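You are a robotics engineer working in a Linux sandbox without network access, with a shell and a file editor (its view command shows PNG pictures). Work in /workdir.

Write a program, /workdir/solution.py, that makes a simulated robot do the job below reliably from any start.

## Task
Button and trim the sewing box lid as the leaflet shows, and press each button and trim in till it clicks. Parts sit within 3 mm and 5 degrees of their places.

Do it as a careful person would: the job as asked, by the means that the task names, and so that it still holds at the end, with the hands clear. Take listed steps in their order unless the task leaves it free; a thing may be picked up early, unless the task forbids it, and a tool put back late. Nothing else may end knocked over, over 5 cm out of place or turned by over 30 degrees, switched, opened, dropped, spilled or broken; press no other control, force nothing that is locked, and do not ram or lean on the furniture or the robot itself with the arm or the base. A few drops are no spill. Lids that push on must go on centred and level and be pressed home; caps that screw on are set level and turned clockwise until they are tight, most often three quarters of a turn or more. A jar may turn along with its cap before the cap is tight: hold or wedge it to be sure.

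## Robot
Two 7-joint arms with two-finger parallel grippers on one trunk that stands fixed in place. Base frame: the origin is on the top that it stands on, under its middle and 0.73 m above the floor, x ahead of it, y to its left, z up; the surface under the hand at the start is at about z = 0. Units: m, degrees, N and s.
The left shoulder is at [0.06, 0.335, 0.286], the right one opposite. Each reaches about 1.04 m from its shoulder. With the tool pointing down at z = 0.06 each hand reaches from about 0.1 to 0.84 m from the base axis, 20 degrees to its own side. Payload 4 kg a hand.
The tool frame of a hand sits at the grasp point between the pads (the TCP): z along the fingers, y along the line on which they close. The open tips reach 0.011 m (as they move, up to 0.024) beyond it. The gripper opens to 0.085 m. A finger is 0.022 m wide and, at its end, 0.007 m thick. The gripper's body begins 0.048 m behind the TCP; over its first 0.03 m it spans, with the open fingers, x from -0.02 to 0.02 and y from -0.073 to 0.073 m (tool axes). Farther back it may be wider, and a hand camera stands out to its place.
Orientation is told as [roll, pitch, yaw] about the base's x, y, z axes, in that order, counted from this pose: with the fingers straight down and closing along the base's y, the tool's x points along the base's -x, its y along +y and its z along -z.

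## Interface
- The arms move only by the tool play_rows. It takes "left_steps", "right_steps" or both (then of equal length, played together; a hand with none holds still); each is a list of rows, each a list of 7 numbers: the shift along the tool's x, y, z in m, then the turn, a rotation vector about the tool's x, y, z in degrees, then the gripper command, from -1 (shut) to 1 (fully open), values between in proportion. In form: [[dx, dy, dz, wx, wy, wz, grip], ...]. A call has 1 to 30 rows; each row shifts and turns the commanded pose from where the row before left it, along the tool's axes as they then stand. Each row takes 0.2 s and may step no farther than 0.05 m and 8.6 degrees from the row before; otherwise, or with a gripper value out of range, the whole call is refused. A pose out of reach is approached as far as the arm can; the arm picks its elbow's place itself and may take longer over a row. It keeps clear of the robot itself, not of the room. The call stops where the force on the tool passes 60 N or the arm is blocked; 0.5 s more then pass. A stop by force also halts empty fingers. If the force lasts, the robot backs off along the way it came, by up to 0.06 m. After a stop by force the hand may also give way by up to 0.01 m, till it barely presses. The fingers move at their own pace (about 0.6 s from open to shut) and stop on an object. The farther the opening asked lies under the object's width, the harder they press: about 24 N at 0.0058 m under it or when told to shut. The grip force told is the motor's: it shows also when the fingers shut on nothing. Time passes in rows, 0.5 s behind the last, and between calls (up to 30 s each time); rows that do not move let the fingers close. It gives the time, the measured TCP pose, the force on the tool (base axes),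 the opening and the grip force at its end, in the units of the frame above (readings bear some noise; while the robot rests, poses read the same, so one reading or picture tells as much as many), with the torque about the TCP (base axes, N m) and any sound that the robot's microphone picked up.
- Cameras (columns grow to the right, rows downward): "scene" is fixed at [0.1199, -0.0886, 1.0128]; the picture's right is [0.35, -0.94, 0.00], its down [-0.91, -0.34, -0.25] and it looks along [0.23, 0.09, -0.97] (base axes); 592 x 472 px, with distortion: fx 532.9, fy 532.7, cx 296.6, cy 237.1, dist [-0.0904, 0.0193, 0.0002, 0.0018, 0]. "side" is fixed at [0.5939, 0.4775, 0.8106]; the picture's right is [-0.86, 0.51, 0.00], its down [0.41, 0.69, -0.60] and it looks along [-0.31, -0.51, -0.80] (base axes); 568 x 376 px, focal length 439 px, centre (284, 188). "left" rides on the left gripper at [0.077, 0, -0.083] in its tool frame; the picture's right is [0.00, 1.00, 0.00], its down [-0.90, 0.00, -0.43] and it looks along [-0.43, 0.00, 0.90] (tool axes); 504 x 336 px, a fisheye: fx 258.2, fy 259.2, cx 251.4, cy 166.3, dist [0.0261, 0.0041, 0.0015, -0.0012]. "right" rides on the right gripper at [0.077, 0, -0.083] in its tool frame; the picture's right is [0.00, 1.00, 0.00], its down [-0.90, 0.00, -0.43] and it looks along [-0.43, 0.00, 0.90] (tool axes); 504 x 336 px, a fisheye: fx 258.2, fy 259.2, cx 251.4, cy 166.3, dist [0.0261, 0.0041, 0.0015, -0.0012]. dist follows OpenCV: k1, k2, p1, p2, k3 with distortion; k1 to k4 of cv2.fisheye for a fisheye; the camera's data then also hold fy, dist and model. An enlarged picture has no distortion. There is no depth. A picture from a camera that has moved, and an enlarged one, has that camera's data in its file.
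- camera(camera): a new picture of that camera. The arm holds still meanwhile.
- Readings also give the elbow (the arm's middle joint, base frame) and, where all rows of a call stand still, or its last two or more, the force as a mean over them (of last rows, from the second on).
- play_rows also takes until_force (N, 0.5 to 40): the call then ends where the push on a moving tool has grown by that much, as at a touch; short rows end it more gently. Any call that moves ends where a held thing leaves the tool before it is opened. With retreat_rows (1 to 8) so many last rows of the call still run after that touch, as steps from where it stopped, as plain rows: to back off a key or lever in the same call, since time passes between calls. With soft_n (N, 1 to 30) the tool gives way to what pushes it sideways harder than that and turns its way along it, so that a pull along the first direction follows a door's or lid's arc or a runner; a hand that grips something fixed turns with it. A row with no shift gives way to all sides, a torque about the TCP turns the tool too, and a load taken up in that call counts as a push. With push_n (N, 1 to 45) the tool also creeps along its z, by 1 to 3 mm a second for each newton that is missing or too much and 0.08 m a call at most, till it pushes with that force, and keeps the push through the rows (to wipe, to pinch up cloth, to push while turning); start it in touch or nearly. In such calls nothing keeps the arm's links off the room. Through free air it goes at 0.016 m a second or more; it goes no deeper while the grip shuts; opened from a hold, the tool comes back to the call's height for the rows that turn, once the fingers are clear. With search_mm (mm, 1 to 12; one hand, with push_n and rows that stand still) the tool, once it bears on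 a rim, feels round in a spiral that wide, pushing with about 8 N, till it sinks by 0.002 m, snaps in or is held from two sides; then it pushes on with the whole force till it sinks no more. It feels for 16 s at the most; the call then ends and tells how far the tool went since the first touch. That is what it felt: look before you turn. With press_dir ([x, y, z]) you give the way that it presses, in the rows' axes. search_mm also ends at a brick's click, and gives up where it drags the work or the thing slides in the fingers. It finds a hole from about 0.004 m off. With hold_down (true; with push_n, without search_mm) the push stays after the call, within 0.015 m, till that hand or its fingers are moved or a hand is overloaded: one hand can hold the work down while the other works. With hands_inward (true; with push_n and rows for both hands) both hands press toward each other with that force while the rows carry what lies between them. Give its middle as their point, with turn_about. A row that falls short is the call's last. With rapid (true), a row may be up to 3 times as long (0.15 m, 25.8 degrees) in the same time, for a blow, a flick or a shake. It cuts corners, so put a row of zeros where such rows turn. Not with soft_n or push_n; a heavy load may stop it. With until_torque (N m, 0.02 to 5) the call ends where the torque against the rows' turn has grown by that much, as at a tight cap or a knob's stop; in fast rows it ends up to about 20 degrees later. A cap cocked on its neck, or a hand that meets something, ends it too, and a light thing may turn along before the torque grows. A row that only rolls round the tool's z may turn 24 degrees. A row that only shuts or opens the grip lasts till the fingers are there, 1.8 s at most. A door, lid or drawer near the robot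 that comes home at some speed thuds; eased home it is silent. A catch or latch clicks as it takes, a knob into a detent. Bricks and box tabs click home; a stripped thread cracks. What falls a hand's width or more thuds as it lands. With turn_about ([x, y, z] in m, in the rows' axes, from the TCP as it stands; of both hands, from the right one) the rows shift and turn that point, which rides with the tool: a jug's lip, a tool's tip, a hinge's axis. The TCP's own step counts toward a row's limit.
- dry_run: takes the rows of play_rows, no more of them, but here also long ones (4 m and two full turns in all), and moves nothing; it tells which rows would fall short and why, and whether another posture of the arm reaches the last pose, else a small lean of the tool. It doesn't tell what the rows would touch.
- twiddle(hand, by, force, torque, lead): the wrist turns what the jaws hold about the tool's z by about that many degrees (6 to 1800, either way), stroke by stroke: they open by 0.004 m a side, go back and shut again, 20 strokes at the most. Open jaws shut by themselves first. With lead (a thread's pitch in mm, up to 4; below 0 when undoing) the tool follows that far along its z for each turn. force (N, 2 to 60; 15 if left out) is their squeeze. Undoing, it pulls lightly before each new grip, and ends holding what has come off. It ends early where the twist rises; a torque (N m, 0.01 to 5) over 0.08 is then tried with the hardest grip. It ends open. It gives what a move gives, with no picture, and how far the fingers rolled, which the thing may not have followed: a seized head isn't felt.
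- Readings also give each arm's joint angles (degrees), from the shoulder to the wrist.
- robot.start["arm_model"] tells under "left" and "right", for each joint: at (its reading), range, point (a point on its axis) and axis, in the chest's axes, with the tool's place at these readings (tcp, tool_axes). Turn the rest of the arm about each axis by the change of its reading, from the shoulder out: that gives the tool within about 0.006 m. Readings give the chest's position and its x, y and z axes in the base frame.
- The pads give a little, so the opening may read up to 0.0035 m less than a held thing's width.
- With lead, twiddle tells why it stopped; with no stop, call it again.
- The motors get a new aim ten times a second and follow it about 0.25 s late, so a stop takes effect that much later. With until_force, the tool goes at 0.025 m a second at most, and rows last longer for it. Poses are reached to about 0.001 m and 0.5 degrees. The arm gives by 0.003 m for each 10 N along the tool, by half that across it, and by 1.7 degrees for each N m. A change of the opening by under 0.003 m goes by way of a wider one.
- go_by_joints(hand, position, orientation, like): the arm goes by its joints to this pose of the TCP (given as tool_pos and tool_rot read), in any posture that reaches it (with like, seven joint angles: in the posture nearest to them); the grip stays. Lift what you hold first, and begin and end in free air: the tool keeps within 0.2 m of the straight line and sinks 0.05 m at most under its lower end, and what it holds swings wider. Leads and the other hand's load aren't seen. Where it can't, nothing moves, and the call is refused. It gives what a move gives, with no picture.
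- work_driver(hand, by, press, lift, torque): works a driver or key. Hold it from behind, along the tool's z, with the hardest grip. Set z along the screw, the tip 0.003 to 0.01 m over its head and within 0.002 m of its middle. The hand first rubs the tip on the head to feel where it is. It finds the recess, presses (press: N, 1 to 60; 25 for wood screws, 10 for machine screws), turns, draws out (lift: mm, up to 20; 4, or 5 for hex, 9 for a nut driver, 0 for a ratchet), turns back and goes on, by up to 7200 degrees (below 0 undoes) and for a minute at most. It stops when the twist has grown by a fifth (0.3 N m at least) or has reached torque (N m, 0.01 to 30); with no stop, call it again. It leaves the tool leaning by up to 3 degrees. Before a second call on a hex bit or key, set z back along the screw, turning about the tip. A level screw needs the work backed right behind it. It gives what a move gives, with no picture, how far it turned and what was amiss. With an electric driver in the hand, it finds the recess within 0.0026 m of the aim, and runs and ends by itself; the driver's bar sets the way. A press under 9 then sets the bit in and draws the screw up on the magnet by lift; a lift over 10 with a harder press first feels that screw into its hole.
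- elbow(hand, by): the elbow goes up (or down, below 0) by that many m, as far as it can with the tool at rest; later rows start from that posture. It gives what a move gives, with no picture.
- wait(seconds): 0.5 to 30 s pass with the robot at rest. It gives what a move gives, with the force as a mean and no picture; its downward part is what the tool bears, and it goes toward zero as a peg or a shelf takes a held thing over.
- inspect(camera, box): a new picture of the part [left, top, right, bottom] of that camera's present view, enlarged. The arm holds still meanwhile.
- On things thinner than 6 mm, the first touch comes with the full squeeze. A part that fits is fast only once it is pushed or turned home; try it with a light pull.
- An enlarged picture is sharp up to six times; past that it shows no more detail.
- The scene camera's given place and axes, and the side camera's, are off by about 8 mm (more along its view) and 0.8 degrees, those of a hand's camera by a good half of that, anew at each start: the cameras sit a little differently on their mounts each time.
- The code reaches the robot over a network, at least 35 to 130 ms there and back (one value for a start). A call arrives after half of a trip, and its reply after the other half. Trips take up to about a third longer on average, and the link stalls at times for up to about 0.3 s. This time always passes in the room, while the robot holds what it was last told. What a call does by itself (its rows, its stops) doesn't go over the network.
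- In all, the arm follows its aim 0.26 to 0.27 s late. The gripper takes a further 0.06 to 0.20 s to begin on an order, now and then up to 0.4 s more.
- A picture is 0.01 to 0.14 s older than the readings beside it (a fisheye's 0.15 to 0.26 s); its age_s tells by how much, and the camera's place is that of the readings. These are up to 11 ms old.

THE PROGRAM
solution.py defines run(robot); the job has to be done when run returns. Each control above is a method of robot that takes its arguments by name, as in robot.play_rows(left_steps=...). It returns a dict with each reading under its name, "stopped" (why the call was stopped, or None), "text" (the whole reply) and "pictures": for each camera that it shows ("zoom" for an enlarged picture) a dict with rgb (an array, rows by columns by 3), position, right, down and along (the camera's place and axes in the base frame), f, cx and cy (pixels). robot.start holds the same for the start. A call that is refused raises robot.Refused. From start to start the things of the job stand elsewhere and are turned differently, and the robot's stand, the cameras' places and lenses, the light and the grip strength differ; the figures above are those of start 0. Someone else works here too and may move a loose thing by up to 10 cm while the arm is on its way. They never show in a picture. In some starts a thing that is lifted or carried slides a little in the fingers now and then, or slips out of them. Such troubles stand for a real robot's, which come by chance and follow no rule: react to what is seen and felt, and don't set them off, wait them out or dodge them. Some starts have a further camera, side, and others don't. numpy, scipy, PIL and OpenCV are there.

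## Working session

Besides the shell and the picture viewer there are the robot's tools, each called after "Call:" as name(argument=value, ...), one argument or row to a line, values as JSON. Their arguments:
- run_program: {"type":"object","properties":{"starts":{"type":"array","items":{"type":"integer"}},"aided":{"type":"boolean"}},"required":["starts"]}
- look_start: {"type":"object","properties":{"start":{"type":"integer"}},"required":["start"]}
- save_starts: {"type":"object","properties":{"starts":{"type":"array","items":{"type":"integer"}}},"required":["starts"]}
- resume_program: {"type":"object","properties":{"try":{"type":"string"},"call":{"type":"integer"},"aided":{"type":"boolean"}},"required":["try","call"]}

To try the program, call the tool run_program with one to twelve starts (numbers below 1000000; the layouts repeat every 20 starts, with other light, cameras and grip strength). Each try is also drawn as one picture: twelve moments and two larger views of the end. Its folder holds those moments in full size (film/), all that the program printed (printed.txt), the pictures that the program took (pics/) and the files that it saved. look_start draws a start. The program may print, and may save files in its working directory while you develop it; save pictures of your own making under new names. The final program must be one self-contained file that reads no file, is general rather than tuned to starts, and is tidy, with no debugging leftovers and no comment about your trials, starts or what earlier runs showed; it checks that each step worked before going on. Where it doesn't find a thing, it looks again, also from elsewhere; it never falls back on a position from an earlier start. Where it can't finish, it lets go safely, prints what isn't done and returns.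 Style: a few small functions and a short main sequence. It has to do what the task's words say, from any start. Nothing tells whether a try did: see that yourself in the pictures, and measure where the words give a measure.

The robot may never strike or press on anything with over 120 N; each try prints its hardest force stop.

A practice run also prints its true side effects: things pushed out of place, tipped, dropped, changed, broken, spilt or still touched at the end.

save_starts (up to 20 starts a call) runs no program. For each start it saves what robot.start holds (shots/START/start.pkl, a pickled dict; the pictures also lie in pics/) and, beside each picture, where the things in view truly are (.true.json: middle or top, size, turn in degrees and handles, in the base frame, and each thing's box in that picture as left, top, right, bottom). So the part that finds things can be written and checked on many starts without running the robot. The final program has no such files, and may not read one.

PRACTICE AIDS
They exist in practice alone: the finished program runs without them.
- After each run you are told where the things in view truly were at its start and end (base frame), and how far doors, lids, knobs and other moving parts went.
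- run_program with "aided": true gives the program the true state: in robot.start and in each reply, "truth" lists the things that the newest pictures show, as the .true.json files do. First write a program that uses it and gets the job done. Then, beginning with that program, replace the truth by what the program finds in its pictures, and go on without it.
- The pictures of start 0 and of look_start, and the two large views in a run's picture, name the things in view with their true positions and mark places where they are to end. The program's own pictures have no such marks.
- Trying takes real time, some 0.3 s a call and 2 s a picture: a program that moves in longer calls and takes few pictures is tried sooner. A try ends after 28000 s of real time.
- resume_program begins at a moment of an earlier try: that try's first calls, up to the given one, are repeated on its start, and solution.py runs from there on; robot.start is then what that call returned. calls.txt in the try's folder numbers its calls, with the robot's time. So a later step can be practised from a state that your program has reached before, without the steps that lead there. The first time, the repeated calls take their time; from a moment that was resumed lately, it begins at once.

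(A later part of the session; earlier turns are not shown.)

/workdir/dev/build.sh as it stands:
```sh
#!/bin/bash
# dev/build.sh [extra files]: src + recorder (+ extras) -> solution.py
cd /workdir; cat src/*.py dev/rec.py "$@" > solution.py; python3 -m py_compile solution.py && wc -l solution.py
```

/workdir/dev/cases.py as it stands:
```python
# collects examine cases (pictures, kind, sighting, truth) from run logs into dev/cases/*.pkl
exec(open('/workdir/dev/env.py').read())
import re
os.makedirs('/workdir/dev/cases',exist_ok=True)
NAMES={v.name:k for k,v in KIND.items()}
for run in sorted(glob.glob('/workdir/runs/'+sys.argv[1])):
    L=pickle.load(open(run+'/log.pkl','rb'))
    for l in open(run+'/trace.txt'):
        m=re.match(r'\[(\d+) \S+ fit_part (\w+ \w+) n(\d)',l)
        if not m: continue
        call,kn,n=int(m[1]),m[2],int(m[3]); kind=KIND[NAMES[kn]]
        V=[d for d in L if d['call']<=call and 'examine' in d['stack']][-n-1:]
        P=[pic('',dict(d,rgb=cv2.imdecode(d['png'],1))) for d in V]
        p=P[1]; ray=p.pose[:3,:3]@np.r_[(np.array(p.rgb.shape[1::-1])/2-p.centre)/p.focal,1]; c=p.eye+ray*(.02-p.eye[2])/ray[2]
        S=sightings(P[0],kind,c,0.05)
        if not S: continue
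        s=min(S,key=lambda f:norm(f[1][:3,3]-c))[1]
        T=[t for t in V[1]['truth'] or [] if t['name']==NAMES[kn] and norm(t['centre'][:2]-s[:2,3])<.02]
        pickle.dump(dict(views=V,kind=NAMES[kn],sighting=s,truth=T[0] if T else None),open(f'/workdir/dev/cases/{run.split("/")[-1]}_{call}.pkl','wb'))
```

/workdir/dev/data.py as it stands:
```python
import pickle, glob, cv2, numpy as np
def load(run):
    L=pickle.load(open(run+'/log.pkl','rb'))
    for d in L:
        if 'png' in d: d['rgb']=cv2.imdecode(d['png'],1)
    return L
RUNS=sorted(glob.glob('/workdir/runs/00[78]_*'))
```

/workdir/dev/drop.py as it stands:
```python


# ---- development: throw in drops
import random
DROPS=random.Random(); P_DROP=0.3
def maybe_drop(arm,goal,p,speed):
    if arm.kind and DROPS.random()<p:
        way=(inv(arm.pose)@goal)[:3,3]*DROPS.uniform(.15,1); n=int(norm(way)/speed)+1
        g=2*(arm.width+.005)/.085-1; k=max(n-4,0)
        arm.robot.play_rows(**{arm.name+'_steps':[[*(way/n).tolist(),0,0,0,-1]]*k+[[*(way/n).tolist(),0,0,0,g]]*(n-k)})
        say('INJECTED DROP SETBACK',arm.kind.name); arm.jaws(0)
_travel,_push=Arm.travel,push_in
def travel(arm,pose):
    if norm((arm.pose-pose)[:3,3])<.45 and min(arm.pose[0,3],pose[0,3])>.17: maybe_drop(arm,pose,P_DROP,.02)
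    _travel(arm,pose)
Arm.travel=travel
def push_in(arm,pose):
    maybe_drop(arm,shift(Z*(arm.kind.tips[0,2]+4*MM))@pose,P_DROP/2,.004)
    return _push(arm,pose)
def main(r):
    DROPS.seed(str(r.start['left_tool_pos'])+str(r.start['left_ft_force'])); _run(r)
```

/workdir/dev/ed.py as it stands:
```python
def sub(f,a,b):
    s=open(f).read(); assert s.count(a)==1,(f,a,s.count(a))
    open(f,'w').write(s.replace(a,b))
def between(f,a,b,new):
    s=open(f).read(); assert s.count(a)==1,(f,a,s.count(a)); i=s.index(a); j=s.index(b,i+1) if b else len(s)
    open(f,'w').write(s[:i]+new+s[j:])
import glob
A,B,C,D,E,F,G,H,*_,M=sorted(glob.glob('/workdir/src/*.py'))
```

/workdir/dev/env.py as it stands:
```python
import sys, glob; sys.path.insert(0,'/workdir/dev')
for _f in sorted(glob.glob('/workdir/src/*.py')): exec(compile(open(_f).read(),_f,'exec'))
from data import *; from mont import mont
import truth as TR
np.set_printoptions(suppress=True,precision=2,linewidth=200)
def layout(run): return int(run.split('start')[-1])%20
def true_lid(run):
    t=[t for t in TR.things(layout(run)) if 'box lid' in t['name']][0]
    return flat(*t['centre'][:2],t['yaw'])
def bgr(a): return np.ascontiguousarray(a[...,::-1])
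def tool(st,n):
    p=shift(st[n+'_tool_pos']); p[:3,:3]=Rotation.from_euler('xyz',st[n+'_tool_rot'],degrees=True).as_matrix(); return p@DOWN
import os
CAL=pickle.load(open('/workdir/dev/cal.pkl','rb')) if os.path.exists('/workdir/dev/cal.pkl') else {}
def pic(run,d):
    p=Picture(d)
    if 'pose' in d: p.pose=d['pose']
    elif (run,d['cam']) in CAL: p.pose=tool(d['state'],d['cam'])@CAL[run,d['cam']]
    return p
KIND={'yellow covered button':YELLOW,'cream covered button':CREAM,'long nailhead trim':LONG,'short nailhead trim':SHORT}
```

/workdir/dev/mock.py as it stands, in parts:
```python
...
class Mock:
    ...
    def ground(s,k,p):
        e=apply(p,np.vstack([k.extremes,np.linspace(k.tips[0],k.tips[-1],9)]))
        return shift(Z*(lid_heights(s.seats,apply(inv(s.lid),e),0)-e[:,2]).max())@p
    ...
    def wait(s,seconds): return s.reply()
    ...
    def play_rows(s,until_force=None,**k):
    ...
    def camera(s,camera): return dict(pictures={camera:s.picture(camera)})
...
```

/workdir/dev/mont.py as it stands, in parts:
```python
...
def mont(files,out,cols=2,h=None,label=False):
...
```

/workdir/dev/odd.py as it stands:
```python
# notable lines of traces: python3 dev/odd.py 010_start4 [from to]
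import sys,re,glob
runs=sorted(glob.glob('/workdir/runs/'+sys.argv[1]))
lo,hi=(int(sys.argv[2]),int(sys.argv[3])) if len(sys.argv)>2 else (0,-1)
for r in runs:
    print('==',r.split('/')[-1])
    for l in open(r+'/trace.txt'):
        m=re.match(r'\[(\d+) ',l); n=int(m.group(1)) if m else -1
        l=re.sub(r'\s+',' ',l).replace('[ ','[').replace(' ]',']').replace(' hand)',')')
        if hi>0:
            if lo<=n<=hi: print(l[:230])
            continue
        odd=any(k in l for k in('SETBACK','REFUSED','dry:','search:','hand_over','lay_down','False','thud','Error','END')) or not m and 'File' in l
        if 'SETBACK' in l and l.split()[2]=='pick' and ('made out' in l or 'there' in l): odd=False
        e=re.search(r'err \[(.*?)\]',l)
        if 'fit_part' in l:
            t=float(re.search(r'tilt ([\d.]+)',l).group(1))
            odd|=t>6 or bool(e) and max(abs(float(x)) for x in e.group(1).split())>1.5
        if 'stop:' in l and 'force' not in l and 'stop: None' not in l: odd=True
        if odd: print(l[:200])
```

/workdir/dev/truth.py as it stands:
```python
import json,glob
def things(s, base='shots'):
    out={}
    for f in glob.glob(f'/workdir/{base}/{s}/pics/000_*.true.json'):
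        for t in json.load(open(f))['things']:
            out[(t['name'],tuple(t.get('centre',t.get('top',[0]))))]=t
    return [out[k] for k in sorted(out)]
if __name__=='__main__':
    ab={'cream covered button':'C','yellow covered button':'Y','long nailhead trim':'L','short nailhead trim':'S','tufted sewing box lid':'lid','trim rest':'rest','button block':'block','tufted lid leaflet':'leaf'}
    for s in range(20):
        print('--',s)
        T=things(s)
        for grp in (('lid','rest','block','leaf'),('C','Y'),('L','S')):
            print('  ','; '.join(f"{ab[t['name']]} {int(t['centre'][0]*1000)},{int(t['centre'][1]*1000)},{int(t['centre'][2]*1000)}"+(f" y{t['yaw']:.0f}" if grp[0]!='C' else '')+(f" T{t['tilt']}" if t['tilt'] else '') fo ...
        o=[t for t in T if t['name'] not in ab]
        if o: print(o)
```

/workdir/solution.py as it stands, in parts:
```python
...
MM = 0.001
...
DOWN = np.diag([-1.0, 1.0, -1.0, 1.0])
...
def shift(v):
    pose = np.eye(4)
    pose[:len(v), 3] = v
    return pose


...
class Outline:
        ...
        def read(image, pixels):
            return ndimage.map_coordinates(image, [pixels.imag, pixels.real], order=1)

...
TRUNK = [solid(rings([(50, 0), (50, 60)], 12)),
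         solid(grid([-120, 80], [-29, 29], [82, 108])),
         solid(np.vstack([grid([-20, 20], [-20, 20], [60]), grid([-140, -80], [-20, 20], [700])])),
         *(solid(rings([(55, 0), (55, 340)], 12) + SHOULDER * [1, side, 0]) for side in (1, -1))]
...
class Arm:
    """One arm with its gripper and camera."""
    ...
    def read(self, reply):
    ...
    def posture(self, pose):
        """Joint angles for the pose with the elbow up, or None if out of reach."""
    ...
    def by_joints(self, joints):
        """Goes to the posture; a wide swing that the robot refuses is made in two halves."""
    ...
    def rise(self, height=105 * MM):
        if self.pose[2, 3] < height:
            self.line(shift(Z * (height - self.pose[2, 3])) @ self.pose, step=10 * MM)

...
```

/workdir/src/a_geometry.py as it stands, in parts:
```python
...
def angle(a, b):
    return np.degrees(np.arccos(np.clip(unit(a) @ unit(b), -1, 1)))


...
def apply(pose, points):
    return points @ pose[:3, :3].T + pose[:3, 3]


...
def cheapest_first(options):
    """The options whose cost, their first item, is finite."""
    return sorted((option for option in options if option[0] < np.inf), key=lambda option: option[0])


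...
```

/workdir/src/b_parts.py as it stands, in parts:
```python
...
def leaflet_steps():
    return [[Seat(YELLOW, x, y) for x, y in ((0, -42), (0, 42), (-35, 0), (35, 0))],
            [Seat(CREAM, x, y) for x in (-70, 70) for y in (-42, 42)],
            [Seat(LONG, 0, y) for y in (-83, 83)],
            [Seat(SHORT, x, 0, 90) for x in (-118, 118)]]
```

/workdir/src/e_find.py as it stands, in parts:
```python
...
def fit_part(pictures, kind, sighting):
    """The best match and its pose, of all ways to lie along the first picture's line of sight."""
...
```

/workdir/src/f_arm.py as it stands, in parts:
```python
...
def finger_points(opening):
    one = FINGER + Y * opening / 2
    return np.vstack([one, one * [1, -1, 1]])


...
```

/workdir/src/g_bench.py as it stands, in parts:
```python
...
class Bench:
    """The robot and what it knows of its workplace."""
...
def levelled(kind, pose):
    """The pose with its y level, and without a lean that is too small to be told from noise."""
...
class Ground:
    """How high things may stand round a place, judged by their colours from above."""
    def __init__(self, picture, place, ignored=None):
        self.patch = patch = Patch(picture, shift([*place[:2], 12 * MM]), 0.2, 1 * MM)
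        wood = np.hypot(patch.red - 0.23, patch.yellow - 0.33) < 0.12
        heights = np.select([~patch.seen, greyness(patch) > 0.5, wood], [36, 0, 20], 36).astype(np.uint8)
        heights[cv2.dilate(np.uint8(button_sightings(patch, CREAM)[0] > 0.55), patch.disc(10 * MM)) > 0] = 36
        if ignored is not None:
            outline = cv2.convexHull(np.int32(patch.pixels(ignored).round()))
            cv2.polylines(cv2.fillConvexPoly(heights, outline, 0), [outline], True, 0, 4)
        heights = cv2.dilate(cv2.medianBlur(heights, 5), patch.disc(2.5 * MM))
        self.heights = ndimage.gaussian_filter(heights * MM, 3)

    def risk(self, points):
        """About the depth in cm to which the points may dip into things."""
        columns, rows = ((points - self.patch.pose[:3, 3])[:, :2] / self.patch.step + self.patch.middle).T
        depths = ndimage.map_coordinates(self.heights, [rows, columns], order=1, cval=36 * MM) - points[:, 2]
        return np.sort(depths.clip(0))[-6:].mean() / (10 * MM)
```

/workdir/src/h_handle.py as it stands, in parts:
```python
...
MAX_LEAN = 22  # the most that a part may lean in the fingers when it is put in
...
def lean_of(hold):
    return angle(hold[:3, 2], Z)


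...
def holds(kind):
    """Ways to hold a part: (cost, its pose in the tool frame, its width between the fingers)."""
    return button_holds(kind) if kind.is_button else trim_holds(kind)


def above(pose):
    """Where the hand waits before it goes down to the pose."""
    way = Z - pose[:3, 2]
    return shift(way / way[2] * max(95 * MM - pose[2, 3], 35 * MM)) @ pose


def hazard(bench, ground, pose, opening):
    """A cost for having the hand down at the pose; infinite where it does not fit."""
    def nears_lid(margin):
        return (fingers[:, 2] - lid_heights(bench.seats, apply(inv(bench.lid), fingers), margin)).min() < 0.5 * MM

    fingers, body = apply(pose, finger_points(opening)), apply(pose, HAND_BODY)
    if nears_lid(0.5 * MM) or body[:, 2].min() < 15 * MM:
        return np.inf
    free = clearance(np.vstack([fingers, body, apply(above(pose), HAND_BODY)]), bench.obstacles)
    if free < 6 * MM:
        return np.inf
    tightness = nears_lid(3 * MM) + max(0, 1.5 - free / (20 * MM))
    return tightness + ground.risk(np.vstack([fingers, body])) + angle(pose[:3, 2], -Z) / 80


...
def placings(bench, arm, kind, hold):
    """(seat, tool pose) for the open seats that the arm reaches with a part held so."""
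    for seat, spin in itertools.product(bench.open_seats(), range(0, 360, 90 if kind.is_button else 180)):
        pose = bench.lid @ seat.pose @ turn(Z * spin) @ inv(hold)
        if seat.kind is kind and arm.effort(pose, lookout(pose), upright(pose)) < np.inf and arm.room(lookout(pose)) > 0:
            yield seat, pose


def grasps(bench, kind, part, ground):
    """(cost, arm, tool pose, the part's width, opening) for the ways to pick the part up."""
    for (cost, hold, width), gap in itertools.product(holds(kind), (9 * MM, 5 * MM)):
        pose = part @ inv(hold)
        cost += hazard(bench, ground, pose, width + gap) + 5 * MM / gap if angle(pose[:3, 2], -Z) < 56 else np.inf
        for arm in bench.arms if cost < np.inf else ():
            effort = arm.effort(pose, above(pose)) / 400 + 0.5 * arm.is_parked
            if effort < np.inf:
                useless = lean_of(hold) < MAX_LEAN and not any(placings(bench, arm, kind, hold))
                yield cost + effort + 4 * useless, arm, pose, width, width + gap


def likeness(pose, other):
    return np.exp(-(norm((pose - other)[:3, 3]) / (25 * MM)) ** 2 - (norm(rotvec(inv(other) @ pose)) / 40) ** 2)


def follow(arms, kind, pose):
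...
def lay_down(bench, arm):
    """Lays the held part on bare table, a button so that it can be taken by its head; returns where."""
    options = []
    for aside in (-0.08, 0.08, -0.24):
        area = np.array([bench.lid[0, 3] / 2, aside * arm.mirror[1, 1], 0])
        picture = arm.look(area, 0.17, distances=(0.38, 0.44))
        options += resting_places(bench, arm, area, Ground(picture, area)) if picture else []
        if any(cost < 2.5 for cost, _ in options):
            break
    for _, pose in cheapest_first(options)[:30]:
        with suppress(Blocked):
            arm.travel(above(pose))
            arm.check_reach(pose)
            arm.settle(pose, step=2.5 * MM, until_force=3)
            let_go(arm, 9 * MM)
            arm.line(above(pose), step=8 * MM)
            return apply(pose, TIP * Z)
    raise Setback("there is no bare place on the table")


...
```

View /workdir/dev/a.png

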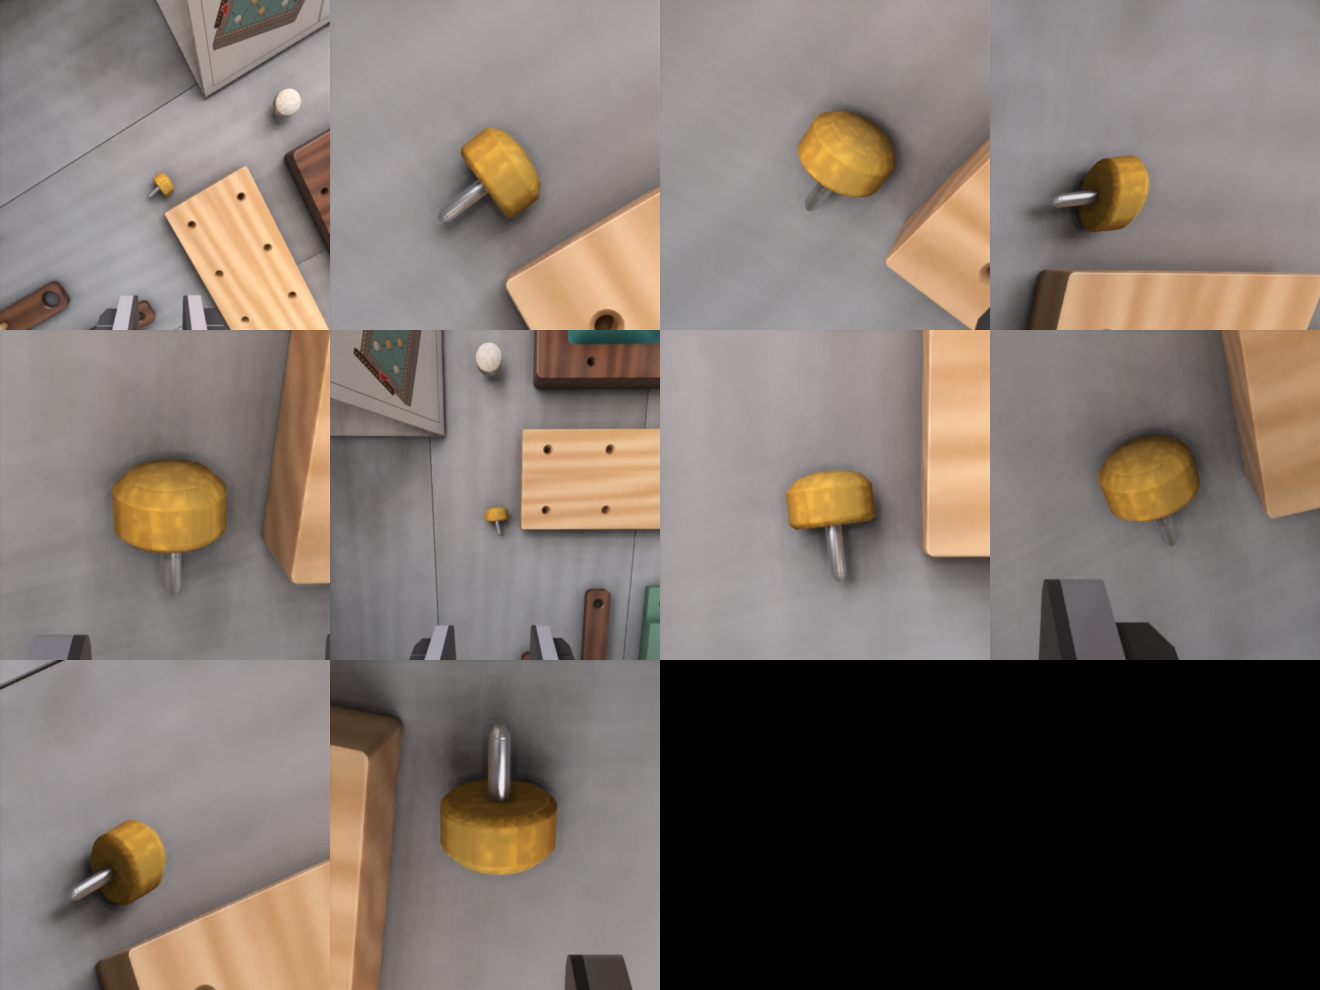

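```bash
cd /workdir && cat > dev/x_grip.py <<'E'

def run(robot):
    arm=Arm.__new__(Arm); arm.robot=robot; arm.name='right'; arm.obstacles=TRUNK; arm.mirror=np.diag([1.,-1,1,1]); arm.kind=None; arm.sounds=''
    arm.read(robot.start); arm.opening=arm.width
    arm.opening=ASK*MM; r=robot.play_rows(right_steps=[[0]*6+[arm.grip_order]]); arm.read(r); print('w',arm.width,'F',r['right_finger_force'])
    arm.rise(HEIGHT*MM)
    try: arm.by_joints(arm.posture(shift([.307,-.031,.095])@DOWN))
    except Blocked as e: print(str(e)[:50])
    print('w',arm.width)
    for k in range(3):
        r=robot.camera(camera='scene')
        print([(np.int32(np.array(t['centre'])*1000).tolist(),t['tilt']) for t in r['truth'] if 'yellow' in t['name'] and t['centre'][0]<.42]); robot.wait(seconds=1+k)
E
(cat src/*.py dev/x_grip.py; echo "ASK,HEIGHT=0,103") > solution.py; python3 -m py_compile solution.py
```

```text
(no output)
```

Call:
resume_program(
  try="015_start76",
  call=109,
  aided=true,
)

```text
start 76: the program ran to its end; ended at 213 s after 9 calls; force stops 0; side effects: none; picture: runs/016_start76/film.png
truly, at the start (base frame, m): tufted sewing box lid middle [0.35, -0.058, 0.019], turned -91.0 degrees; cream covered button middle [0.505, 0.16, 0.014], turned 137.0 degrees; yellow covered button middle [0.162, 0.156, 0.014], turned 102.0 degrees; cream covered button middle [0.363, 0.202, 0.014], turned -98.0 degrees; cream covered button middle [0.495, 0.09, 0.014], turned -86.0 degrees; yellow covered button middle [0.505, 0.289, 0.014], turned -20.0 degrees; cream covered button middle [0.156, -0.049, 0.014], turned -48.0 degrees; yellow covered button middle [0.209, 0.076, 0.014], turned 102.0 degrees; yellow covered button middle [0.424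, 0.216, 0.014], turned -88.0 degrees; long nailhead trim middle [0.376, -0.237, 0.017], turned 7.0 degrees; long nailhead trim middle [0.386, -0.317, 0.017], turned 7.0 degrees; short nailhead trim middle [0.381, -0.277, 0.017], turned -83.0 degrees; short nailhead trim middle [0.419, -0.409, 0.01], turned -99.0 degrees; button block middle [0.356, 0.135, 0.01], turned -90.0 degrees; red remnant middle [0.506, -0.509, 0.013], its own corners [[0.443, -0.447, 0.001], [0.417, -0.566, 0.003], [0.566, -0.594, 0.001], [0.598, -0.435, 0.009]], 39% lying open; trim rest middle [0.384, -0.297, 0.008], turned -83.0 degrees
truly, at the end (base frame, m): tufted sewing box lid middle [0.35, -0.058, 0.019], turned -91.0 degrees; cream covered button middle [0.505, 0.16, 0.014], turned 137.0 degrees; yellow covered button middle [0.168, 0.114, 0.014], turned -57.0 degrees; cream covered button middle [0.363, 0.202, 0.014], turned -98.0 degrees; cream covered button middle [0.495, 0.09, 0.014], turned -86.0 degrees; yellow covered button middle [0.505, 0.289, 0.014], turned -20.0 degrees; cream covered button middle [0.156, -0.049, 0.014], turned -48.0 degrees; yellow covered button middle [0.35, -0.023, 0.028], turned 103.0 degrees; yellow covered button middle [0.424, 0.216, 0.014], turned -88.0 degrees; long nailhead trim middle [0.376, -0.237, 0.017], turned 7.0 degrees; long nailhead trim middle [0.386, -0.317, 0.017], turned 7.0 degrees; short nailhead trim middle [0.381, -0.277, 0.017], turned -83.0 degrees; short nailhead trim middle [0.419, -0.409, 0.01], turned -99.0 degrees; button block middle [0.356, 0.135, 0.01], turned -90.0 degrees; trim rest middle [0.384, -0.297, 0.008], turned -83.0 degrees; side stretcher middle [0.331, 0.565, 0.012], turned -90.0 degrees
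w 0.021 F 28.2
stopped (right hand): the held thing left the tool
w 0.0001
[([168, 114, 14], 180), ([350, -23, 28], 0)]
[([168, 114, 14], 180), ([350, -23, 28], 0)]
[([168, 114, 14], 180), ([350, -23, 28], 0)]
```

```bash
cd /workdir && sed -i 's/for k in range(3):/for k in range(2):/' dev/x_grip.py && (cat src/*.py dev/x_grip.py; echo "ASK,HEIGHT=19.2,105") > solution.py
```

```text
(no output)
```

Call:
resume_program(
  try="015_start76",
  call=109,
  aided=true,
)

```text
start 76: the program ran to its end; ended at 209 s after 7 calls; force stops 0; side effects: none; picture: runs/017_start76/film.png
truly, at the start (base frame, m): tufted sewing box lid middle [0.35, -0.058, 0.019], turned -91.0 degrees; cream covered button middle [0.505, 0.16, 0.014], turned 137.0 degrees; yellow covered button middle [0.162, 0.156, 0.014], turned 102.0 degrees; cream covered button middle [0.363, 0.202, 0.014], turned -98.0 degrees; cream covered button middle [0.495, 0.09, 0.014], turned -86.0 degrees; yellow covered button middle [0.505, 0.289, 0.014], turned -20.0 degrees; cream covered button middle [0.156, -0.049, 0.014], turned -48.0 degrees; yellow covered button middle [0.209, 0.076, 0.014], turned 102.0 degrees; yellow covered button middle [0.424, 0.216, 0.014], turned -88.0 degrees; long nailhead trim middle [0.376, -0.237, 0.017], turned 7.0 degrees; long nailhead trim middle [0.386, -0.317, 0.017], turned 7.0 degrees; short nailhead trim middle [0.381, -0.277, 0.017], turned -83.0 degrees; short nailhead trim middle [0.419, -0.409, 0.01], turned -99.0 degrees; button block middle [0.356, 0.135, 0.01], turned -90.0 degrees; red remnant middle [0.506, -0.509, 0.013], its own corners [[0.443, -0.447, 0.001], [0.417, -0.566, 0.003], [0.566, -0.594, 0.001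], [0.598, -0.435, 0.009]], 39% lying open; trim rest middle [0.384, -0.297, 0.008], turned -83.0 degrees
truly, at the end (base frame, m): tufted sewing box lid middle [0.35, -0.058, 0.019], turned -91.0 degrees; cream covered button middle [0.505, 0.16, 0.014], turned 137.0 degrees; yellow covered button middle [0.185, 0.223, 0.008], turned 118.0 degrees; cream covered button middle [0.363, 0.202, 0.014], turned -98.0 degrees; cream covered button middle [0.495, 0.09, 0.014], turned -86.0 degrees; yellow covered button middle [0.505, 0.289, 0.014], turned -20.0 degrees; cream covered button middle [0.156, -0.049, 0.014], turned -48.0 degrees; yellow covered button middle [0.35, -0.023, 0.028], turned 103.0 degrees; yellow covered button middle [0.424, 0.216, 0.014], turned -88.0 degrees; long nailhead trim middle [0.376, -0.237, 0.017], turned 7.0 degrees; long nailhead trim middle [0.386, -0.317, 0.017], turned 7.0 degrees; short nailhead trim middle [0.381, -0.277, 0.017], turned -83.0 degrees; short nailhead trim middle [0.419, -0.409, 0.01], turned -99.0 degrees; button block middle [0.356, 0.135, 0.01], turned -90.0 degrees; trim rest middle [0.384, -0.297, 0.008], turned -83.0 degrees; side stretcher middle [0.331, 0.565, 0.012], turned -90.0 degrees
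w 0.021 F 4.4
w 0.0189
[([185, 223, 8], 57), ([350, -23, 28], 0)]
[([185, 223, 8], 57), ([350, -23, 28], 0)]
```

```bash
cd /workdir && (cat src/*.py dev/x_grip.py; echo "ASK,HEIGHT=0,105") > solution.py
```

```text
(no output)
```

Call:
resume_program(
  try="015_start76",
  call=109,
  aided=true,
)

```text
start 76: the program ran to its end; ended at 209 s after 7 calls; force stops 0; side effects: lid button1 is still touched; picture: runs/018_start76/film.png
truly, at the start (base frame, m): tufted sewing box lid middle [0.35, -0.058, 0.019], turned -91.0 degrees; cream covered button middle [0.505, 0.16, 0.014], turned 137.0 degrees; yellow covered button middle [0.162, 0.156, 0.014], turned 102.0 degrees; cream covered button middle [0.363, 0.202, 0.014], turned -98.0 degrees; cream covered button middle [0.495, 0.09, 0.014], turned -86.0 degrees; yellow covered button middle [0.505, 0.289, 0.014], turned -20.0 degrees; cream covered button middle [0.156, -0.049, 0.014], turned -48.0 degrees; yellow covered button middle [0.209, 0.076, 0.014], turned 102.0 degrees; yellow covered button middle [0.424, 0.216, 0.014], turned -88.0 degrees; long nailhead trim middle [0.376, -0.237, 0.017], turned 7.0 degrees; long nailhead trim middle [0.386, -0.317, 0.017], turned 7.0 degrees; short nailhead trim middle [0.381, -0.277, 0.017], turned -83.0 degrees; short nailhead trim middle [0.419, -0.409, 0.01], turned -99.0 degrees; button block middle [0.356, 0.135, 0.01], turned -90.0 degrees; red remnant middle [0.506, -0.509, 0.013], its own corners [[0.443, -0.447, 0.001], [0.417, -0.566, 0.003], [0.566, -0.594, 0.001], [0.598, -0.435, 0.009]], 39% lying open; trim rest middle [0.384, -0.297, 0.008], turned -83.0 degrees
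truly, at the end (base frame, m): tufted sewing box lid middle [0.35, -0.058, 0.019], turned -91.0 degrees; cream covered button middle [0.505, 0.16, 0.014], turned 137.0 degrees; yellow covered button middle [0.308, -0.031, 0.069], turned 102.0 degrees; cream covered button middle [0.363, 0.202, 0.014], turned -98.0 degrees; cream covered button middle [0.495, 0.09, 0.014], turned -86.0 degrees; yellow covered button middle [0.505, 0.289, 0.014], turned -20.0 degrees; cream covered button middle [0.156, -0.049, 0.014], turned -48.0 degrees; yellow covered button middle [0.35, -0.023, 0.028], turned 103.0 degrees; yellow covered button middle [0.424, 0.216, 0.014], turned -88.0 degrees; long nailhead trim middle [0.376, -0.237, 0.017], turned 7.0 degrees; long nailhead trim middle [0.386, -0.317, 0.017], turned 7.0 degrees; short nailhead trim middle [0.381, -0.277, 0.017], turned -83.0 degrees; short nailhead trim middle [0.419, -0.409, 0.01], turned -99.0 degrees; button block middle [0.356, 0.135, 0.01], turned -90.0 degrees; trim rest middle [0.384, -0.297, 0.008], turned -83.0 degrees; side stretcher middle [0.331, 0.565, 0.012], turned -90.0 degrees
w 0.021 F 28.2
w 0.021
[([308, -31, 70], 0), ([350, -23, 28], 0)]
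[([308, -31, 69], 0), ([350, -23, 28], 0)]
```

```bash
cd /workdir
for a in "64 510 525" "69 445 459" "70 558 572" "71 459 474" "79 515 530"; do set -- $a; python3 dev/odd.py 015_start$1 $2 $3 | grep -v "search:\|sees_hole" | cut -c1-150; done; grep -h "push_in" runs/015_*/trace.txt | awk '{print}' | tr -s ' ' | sed 's/.*off//' | tr -d '[]' | awk '$3<3{n++; x+=$1; y+=$2; xx+=$1*$1; yy+=$2*$2} END{print n,x/n,y/n,sqrt(xx/n),sqrt(yy/n)}'
```

```text
== 015_start64
[511 931s] follow match 0.22 moved(tool) [0.6 -0. -1.3] by 2.0 [385. -419.2 17.5] tilt 2.0 err [0. -0.2 0.5] true tilt 0 
[516 942s] pick right w 14.3 lean in hand 0 at [0. -0. 25.4] [383.2 -418.6 105.3] lean 0 yaw 178 
[522 954s] right stop: in row 9 (right): force as wa | heard None [360.1 -12.8 62.7] F [0.3, -1.1, 1.1] w 0.0143 
[523 958s] right stop: in row 2 (right): it sank and | heard snap [357.5 -12.3 53.3] F [0.4, -0.2, 0.7] w 0.0143 
[523 958s] push_in True off [-1.2 0.2 1.9] snap 
[525 962s] insert [118. 0.] [358.8 -12.6 79.] lean 1 yaw 178 
== 015_start69
[446 797s] follow match 0.16 moved(tool) [-0.1 -0.7 0.2] by 3.4 [356.3 -345.7 15.8] tilt 3.4 err [0.3 0.3 -1.2] true tilt 0 
[450 807s] pick right w 14.1 lean in hand 0 at [-0.1 -0. 26.1] [356. -345.8 104.6] lean 0 yaw 178 
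[456 819s] right stop: in row 12 (right): force as w | heard None [440.1 -173.8 59.1] F [-0.8, 0.3, -0.2] w 0.0141 
[457 822s] right stop: in row 2 (right): it sank and | heard snap [439.4 -175. 51.7] F [-0.7, 0.3, 0.1] w 0.0141 
[457 822s] push_in True off [-0.7 -0.3 -0.4] snap 
[459 825s] insert [0. -83.] [440.2 -175.4 77.6] lean 0 yaw -90 
== 015_start70
[558 1014s] follow match 0.23 moved(tool) [-0.3 0.6 0.8] by 1.6 [355.9 -385.2 15.4] tilt 1.6 err [-0.1 -0.2 -1.6] true tilt 0 
[562 1025s] pick right w 14.1 lean in hand 0 at [0.2 0. 25.4] [355.8 -385.2 104.6] lean 0 yaw 180 
[569 1037s] right stop: in row 12 (right): force as w | heard None [361.2 -61.3 60.] F [-0.6, -1.2, 0.8] w 0.0141 
[570 1043s] right stop: in row 2 (right): it sank and | heard snap [359.6 -60.7 50.9] F [0.5, -0.2, 0.8] w 0.0141 
[570 1043s] push_in True off [-0.5 0.6 -0.5] snap 
[572 1046s] insert [118. 0.] [360.2 -60.3 77.2] lean 1 yaw -179 
== 015_start71
[459 831s] follow match 0.24 moved(tool) [-0.7 -0.5 2.1] by 1.2 [352.5 -378.6 13.9] tilt 1.1 err [-0.5 0.4 -3.1] true tilt 0 
[465 843s] pick right w 14.0 lean in hand 0 at [0.4 0. 26.2] [353.5 -378.9 103.7] lean 1 yaw -176 
[471 855s] right stop: in row 12 (right): force as w | heard None [357.3 -56.2 60.3] F [-0.7, -0.6, 0.4] w 0.014 
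[472 859s] right stop: in row 2 (right): it sank and | heard snap [355.7 -56.4 51.3] F [0.6, -0.7, -0.3] w 0.014 
[472 859s] push_in True off [-0.5 -0. -0.9] snap 
[474 863s] insert [118. 0.] [355.5 -56.6 77.2] lean 0 yaw -180 
== 015_start79
[515 922s] follow match 0.23 moved(tool) [-0.8 -0.2 1.6] by 1.1 [336.5 -383. 14.3] tilt 1.1 err [-1.5 -0. -2.7] true tilt 0 
[519 932s] pick right w 13.7 lean in hand 0 at [0.1 -0. 25.8] [337.4 -383.4 105.5] lean 0 yaw -175 
[527 946s] right stop: in row 13 (right): force as w | heard None [358. -56. 60.1] F [-0.1, -0.9, 0.2] w 0.0137 
[528 953s] right stop: in row 2 (right): it sank and | heard snap [357.1 -56.8 50.4] F [0.0, 0.4, 0.9] w 0.0137 
[528 953s] push_in True off [0.2 -0.4 -1.4] snap 
[530 956s] insert [118. 0.] [357.9 -56.2 76.] lean 1 yaw 180 
43 -0.544186 -0.00465116 0.632823 0.370418
```

```bash
cd /workdir && OMP_NUM_THREADS=1 python3 dev/cases.py '01[45]_*'; ls dev/cases | wc -l; cat > dev/t_grasp.py <<'E'
# python3 dev/t_grasp.py CASE... : best grasps with cost parts
exec(open('/workdir/dev/env.py').read())
def bench_for(d):
    b=Bench.__new__(Bench); b.seats=sum(leaflet_steps(),[]); b.lid=d['lid']; b.obstacles=d['obstacles']; b.arms=[]; b.failed_grasps=[]; b.false_leads=[]
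    for s,f in zip(b.seats,d['done']): s.done=f
    for n in ('left','right'):
        a=Arm.__new__(Arm); a.name=n; a.obstacles=b.obstacles; a.mirror=np.diag([1.,1. if n=='left' else -1.,1,1]); a.kind=None; a.sounds=''; a.read(dict(d['state'],stopped=None)); b.arms.append(a)
    return b
def case(name):
    c=pickle.load(open(f'/workdir/dev/cases/{name}.pkl','rb')); P=[pic('',dict(d,rgb=cv2.imdecode(d['png'],1))) for d in c['views']]; kind=KIND[c['kind']]
    m,pose=fit_part(P[1:],kind,c['sighting']); g=Ground(P[0],c['sighting'][:3,3],apply(pose,kind.body))
    return bench_for(c['views'][-1]),kind,levelled(kind,pose),g
if __name__=='__main__':
  ims=[]
  for name in sys.argv[1:]:
    b,kind,part,g=case(name); O=cheapest_first(grasps(b,kind,part,g)); print(name,len(O)); seen=set()
    for cost,arm,pose,w,op in O:
        h=inv(pose)@part; r=g.risk(apply(pose,finger_points(op))); key=round(r,1),round(op,3)
        if key in seen: continue
        seen.add(key); print(f' {cost:.2f} risk {r:.2f} {arm.name} gap {(op-w)*1000:.0f} tcp {pose[:3,3]*1000} lean {angle(pose[:3,2],-Z):.0f} inhand {lean_of(h):.0f} {h[:3,3]*1000}')
        if len(seen)>6: break
    ims.append(cv2.cvtColor(np.uint8(g.heights[140:260,140:260]*7000),8))
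  mont(ims,'/workdir/dev/a.png',4,360)
E
OMP_NUM_THREADS=1 python3 dev/t_grasp.py 015_start72_251 014_start45_179 015_start70_384 015_start72_169
```

```text
400
015_start72_251 636
 4.86 risk 0.11 left gap 9 tcp [489.39  66.08  30.8 ] lean 15 inhand 90 [-5.  0. 20.]
 4.95 risk 0.00 left gap 9 tcp [490.17  62.41  31.93] lean 18 inhand 80 [-4.92  0.   22.37]
 5.03 risk 0.00 left gap 5 tcp [489.75  62.62  30.51] lean 18 inhand 80 [-4.92  0.   20.87]
 5.03 risk 0.68 left gap 9 tcp [485.12  58.64  30.27] lean 20 inhand 70 [-4.7   0.   21.71]
 5.07 risk 0.63 left gap 9 tcp [484.7   61.98  31.18] lean 10 inhand 80 [-4.92  0.   20.87]
 5.14 risk 0.34 left gap 5 tcp [485.12  58.64  30.27] lean 20 inhand 70 [-4.7   0.   21.71]
 5.26 risk 0.53 left gap 9 tcp [485.19  58.13  31.68] lean 20 inhand 70 [-4.7   0.   23.21]
014_start45_179 292
 4.91 risk 0.06 right gap 9 tcp [437.68 -27.76  30.16] lean 15 inhand 100 [ 4.92  0.   19.13]
 5.17 risk 0.00 right gap 5 tcp [432.62 -27.16  30.83] lean 3 inhand 100 [ 4.92  0.   19.13]
 5.23 risk 0.01 right gap 9 tcp [438.07 -27.74  31.61] lean 15 inhand 100 [ 4.92  0.   20.63]
 5.33 risk 0.17 right gap 9 tcp [432.95 -24.72  31.45] lean 7 inhand 90 [-1.  0. 20.]
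 5.35 risk 0.06 right gap 5 tcp [437.68 -27.76  30.16] lean 15 inhand 100 [ 4.92  0.   19.13]
 5.66 risk 0.33 right gap 9 tcp [433.42 -21.22  30.55] lean 3 inhand 100 [-1.08  0.   19.13]
 5.76 risk 0.17 right gap 5 tcp [432.95 -24.72  31.45] lean 7 inhand 90 [-1.  0. 20.]
015_start70_384 126
 5.08 risk 0.01 right gap 9 tcp [408.07 -30.49  31.34] lean 1 inhand 90 [-1. -0. 20.]
 5.27 risk 0.07 right gap 9 tcp [402.7  -34.04  31.42] lean 18 inhand 80 [-1.08 -0.   20.87]
 5.44 risk 0.22 right gap 9 tcp [413.24 -30.5   30.66] lean 15 inhand 90 [-1. -0. 20.]
 5.52 risk 0.00 right gap 5 tcp [408.07 -30.49  31.34] lean 1 inhand 90 [-1. -0. 20.]
 5.70 risk 0.06 right gap 5 tcp [402.7  -34.04  31.42] lean 18 inhand 80 [-1.08 -0.   20.87]
 5.97 risk 0.30 right gap 5 tcp [413.24 -30.5   30.66] lean 15 inhand 90 [-1. -0. 20.]
 6.66 risk 0.19 right gap 5 tcp [413.43 -34.06  31.42] lean 18 inhand 80 [-1.08  0.   20.87]
015_start72_169 274
 3.21 risk 0.00 left gap 9 tcp [299.4  -31.17  41.38] lean 0 inhand 180 [ 0.  0. 28.]
 3.66 risk 0.01 left gap 5 tcp [299.4  -31.17  41.38] lean 0 inhand 180 [ 0.  0. 28.]
 5.75 risk 0.13 left gap 5 tcp [292.77 -24.54  40.03] lean 10 inhand 170 [ 4.61 -0.   27.88]
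```

```bash
cd /workdir && cat > /tmp/e.py <<'E'
exec(open('dev/ed.py').read())
sub(G,'''        self.heights = ndimage.gaussian_filter(heights * MM, 3)
''','''        self.chances = {top * MM: ndimage.gaussian_filter(np.float32(heights == top), 3) for top in (20, 36)}
''')
sub(G,'''        depths = ndimage.map_coordinates(self.heights, [rows, columns], order=1, cval=36 * MM) - points[:, 2]
        return np.sort(depths.clip(0))[-6:].mean() / (10 * MM)
''','''        depths = sum(ndimage.map_coordinates(chance, [rows, columns], order=1, cval=0.5) * (top - points[:, 2]).clip(0)
                     for top, chance in self.chances.items())
        return np.sort(depths)[-6:].mean() / (10 * MM)
''')
between(H,'def grasps','def likeness','''def grasps(bench, kind, part, ground):
    """(cost, arm, tool pose, the part's width, opening) for the ways to pick the part up."""
    caution = 1 + min(sum(norm((failed - part)[:2, 3]) < 40 * MM for failed in bench.failed_grasps), 3)
    for (cost, hold, width), gap in itertools.product(holds(kind), (9 * MM, 5 * MM)):
        pose = part @ inv(hold)
        if angle(pose[:3, 2], -Z) > 56:
            continue
        cost += caution * hazard(bench, ground, pose, width + gap) + 5 * MM / gap + angle(pose[:3, 2], -Z) / 80
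        for arm in bench.arms if cost < np.inf else ():
            effort = arm.effort(pose, above(pose)) / 400 + 0.5 * arm.is_parked
            if effort < np.inf:
                useless = lean_of(hold) < MAX_LEAN and not any(placings(bench, arm, kind, hold))
                yield cost + effort + 4 * useless, arm, pose, width, width + gap


''')
sub(H,'''    tightness = nears_lid(3 * MM) + max(0, 1.5 - free / (20 * MM))
    return tightness + ground.risk(np.vstack([fingers, body])) + angle(pose[:3, 2], -Z) / 80
''','''    return nears_lid(3 * MM) + max(0, 1.5 - free / (20 * MM)) + ground.risk(np.vstack([fingers, body]))
''')
sub(H,'if any(cost < 2.5 for cost, _ in options):','if any(cost < 1.6 for cost, _ in options):')
sub('dev/t_grasp.py','g.heights[140','sum(k*v for k,v in g.chances.items())[140')
sub('dev/t_grasp.py','len(seen)>6','len(seen)>1')
E
python3 /tmp/e.py; OMP_NUM_THREADS=1 python3 dev/t_grasp.py 015_start72_251 014_start45_179 015_start70_384 015_start72_169 015_start77_509 015_start74_478 014_start45_403 014_start53_177 014_start52_208 015_start62_324 015_start64_122
```

```text
015_start72_251 636
 5.18 risk 0.42 left gap 9 tcp [489.39  66.08  30.8 ] lean 15 inhand 90 [-5.  0. 20.]
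 5.19 risk 0.84 left gap 9 tcp [485.12  58.64  30.27] lean 20 inhand 70 [-4.7   0.   21.71]
014_start45_179 292
 5.23 risk 0.38 right gap 9 tcp [437.68 -27.76  30.16] lean 15 inhand 100 [ 4.92  0.   19.13]
 5.43 risk 0.35 right gap 9 tcp [432.46 -28.31  31.73] lean 17 inhand 80 [-1.08  0.   20.87]
015_start70_384 126
 5.59 risk 0.51 right gap 9 tcp [408.07 -30.49  31.34] lean 1 inhand 90 [-1. -0. 20.]
 5.64 risk 0.43 right gap 9 tcp [402.7  -34.04  31.42] lean 18 inhand 80 [-1.08 -0.   20.87]
015_start72_169 274
 3.95 risk 0.74 left gap 9 tcp [299.4  -31.17  41.38] lean 0 inhand 180 [ 0.  0. 28.]
 3.95 risk 0.14 left gap 9 tcp [299.4  -25.17  41.38] lean 0 inhand 180 [ 6.  0. 28.]
015_start77_509 152
 3.13 risk 0.00 right gap 9 tcp [ 443.74 -272.33   41.16] lean 0 inhand 180 [-40.   0.  16.]
 3.42 risk 0.27 right gap 9 tcp [ 372.97 -235.04   41.25] lean 0 inhand 180 [40. -0. 16.]
015_start74_478 80
 6.22 risk 2.89 right gap 9 tcp [ 388.54 -411.42   26.35] lean 0 inhand 180 [-30.   0.  16.]
 6.22 risk 2.77 right gap 9 tcp [ 378.59 -412.42   26.39] lean 0 inhand 180 [-20.   0.  16.]
014_start45_403 5029
 0.78 risk 0.01 right gap 9 tcp [384.49 -11.29  43.85] lean 7 inhand 0 [-0.  0. 25.]
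 0.89 risk 0.06 right gap 9 tcp [384.49 -11.29  43.85] lean 7 inhand 0 [ 0.  0. 25.]
014_start53_177 3699
 1.18 risk 0.22 left gap 9 tcp [382.78 255.49  36.96] lean 16 inhand 0 [-0. -0. 25.]
 1.22 risk 0.27 left gap 9 tcp [383.88 258.73  37.62] lean 7 inhand 10 [ 0.87  0.   24.92]
014_start52_208 64
 5.50 risk 0.13 right gap 9 tcp [ 331.64 -152.4    62.9 ] lean 36 inhand 60 [ 1.67 -0.   24.  ]
 5.57 risk 0.11 right gap 5 tcp [ 333.63 -157.58   63.12] lean 15 inhand 90 [-5.   0.  21.5]
015_start62_324 453
 2.18 risk 0.00 left gap 9 tcp [195.09  97.6   27.78] lean 35 inhand 20 [-1.71  0.   24.7 ]
 2.62 risk 0.00 left gap 5 tcp [195.09  97.6   27.78] lean 35 inhand 20 [-1.71  0.   24.7 ]
015_start64_122 506
 1.90 risk 0.00 left gap 9 tcp [514.69 128.25  27.42] lean 36 inhand 20 [ 1.71  0.   24.7 ]
 2.32 risk 0.00 left gap 5 tcp [514.69 128.25  27.42] lean 36 inhand 20 [ 1.71  0.   24.7 ]
```

```bash
cd /workdir && sed -i 's| + 5 \* MM / gap + | + 3 * MM / gap + |' src/h_handle.py && sed -i 's/P_DROP=0.3/P_DROP=0.25/' dev/drop.py && dev/build.sh dev/drop.py && (OMP_NUM_THREADS=1 python3 dev/mock.py 101 & OMP_NUM_THREADS=1 python3 dev/mock.py 107;  wait) | cut -c1-300
```

```text
1399 solution.py
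107 12 seated 480 calls 35 s | yellow button slipped out of the fingers. cream button slipped out of the fingers. short trim slipped out of the fingers. All buttons and trims are pressed home. 
101 11 seated 672 calls 44 s | short trim cannot be reached. short trim cannot be reached. short trim cannot be reached. short trim cannot be reached. short trim cannot be reached. short trim cannot be reached. short trim cannot be reached. short trim cannot be reached. short trim cannot be reached.
```

```bash
cd /workdir && grep -B12 -m1 "cannot be reached" /tmp/mock/101/trace.txt | tr -s ' ' | cut -c1-200
```

```text
[502 385s] right stop: force | heard None [406. -57. 59.6] F [0, 0, 0] w 0.0
[504 387s] press_home DONE short trim NonesnapNoneNoneNoneNoneNoneNoneNoneNoneNoneNone
[507 389s] measure_lid [ 356. -175.] 90.00
[511 390s] survey short trim [[406, -510]]
[522 397s] fit_part short trim n3 match 0.50 [ 406. -510. 9.5] tilt 180.0
[527 401s] follow match 0.50 moved(tool) [0. 0. 0.] by 0.0 [ 406. -510. 9.5] tilt 180.0
[530 404s] pick right w 14.0 lean in hand 180 at [-40. -0. 16.] [ 445.5 -516.3 105. ] lean 0 yaw 171
[539 411s] follow match 0.50 moved(tool) [0. 0. 0.] by 0.0 [390. -7.5 260. ] tilt 90.0
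[545 417s] hand_over left w 14.0 at [ 0. 0. 26.]
[546 418s] INJECTED DROP SETBACK short trim
[547 419s] insert SETBACK the short trim slipped out of the fingers
[562 429s] fit_part short trim n3 match 0.50 [380.8 -34.3 73.8] tilt 90.0
[562 429s] pick SETBACK the short trim cannot be reached
```

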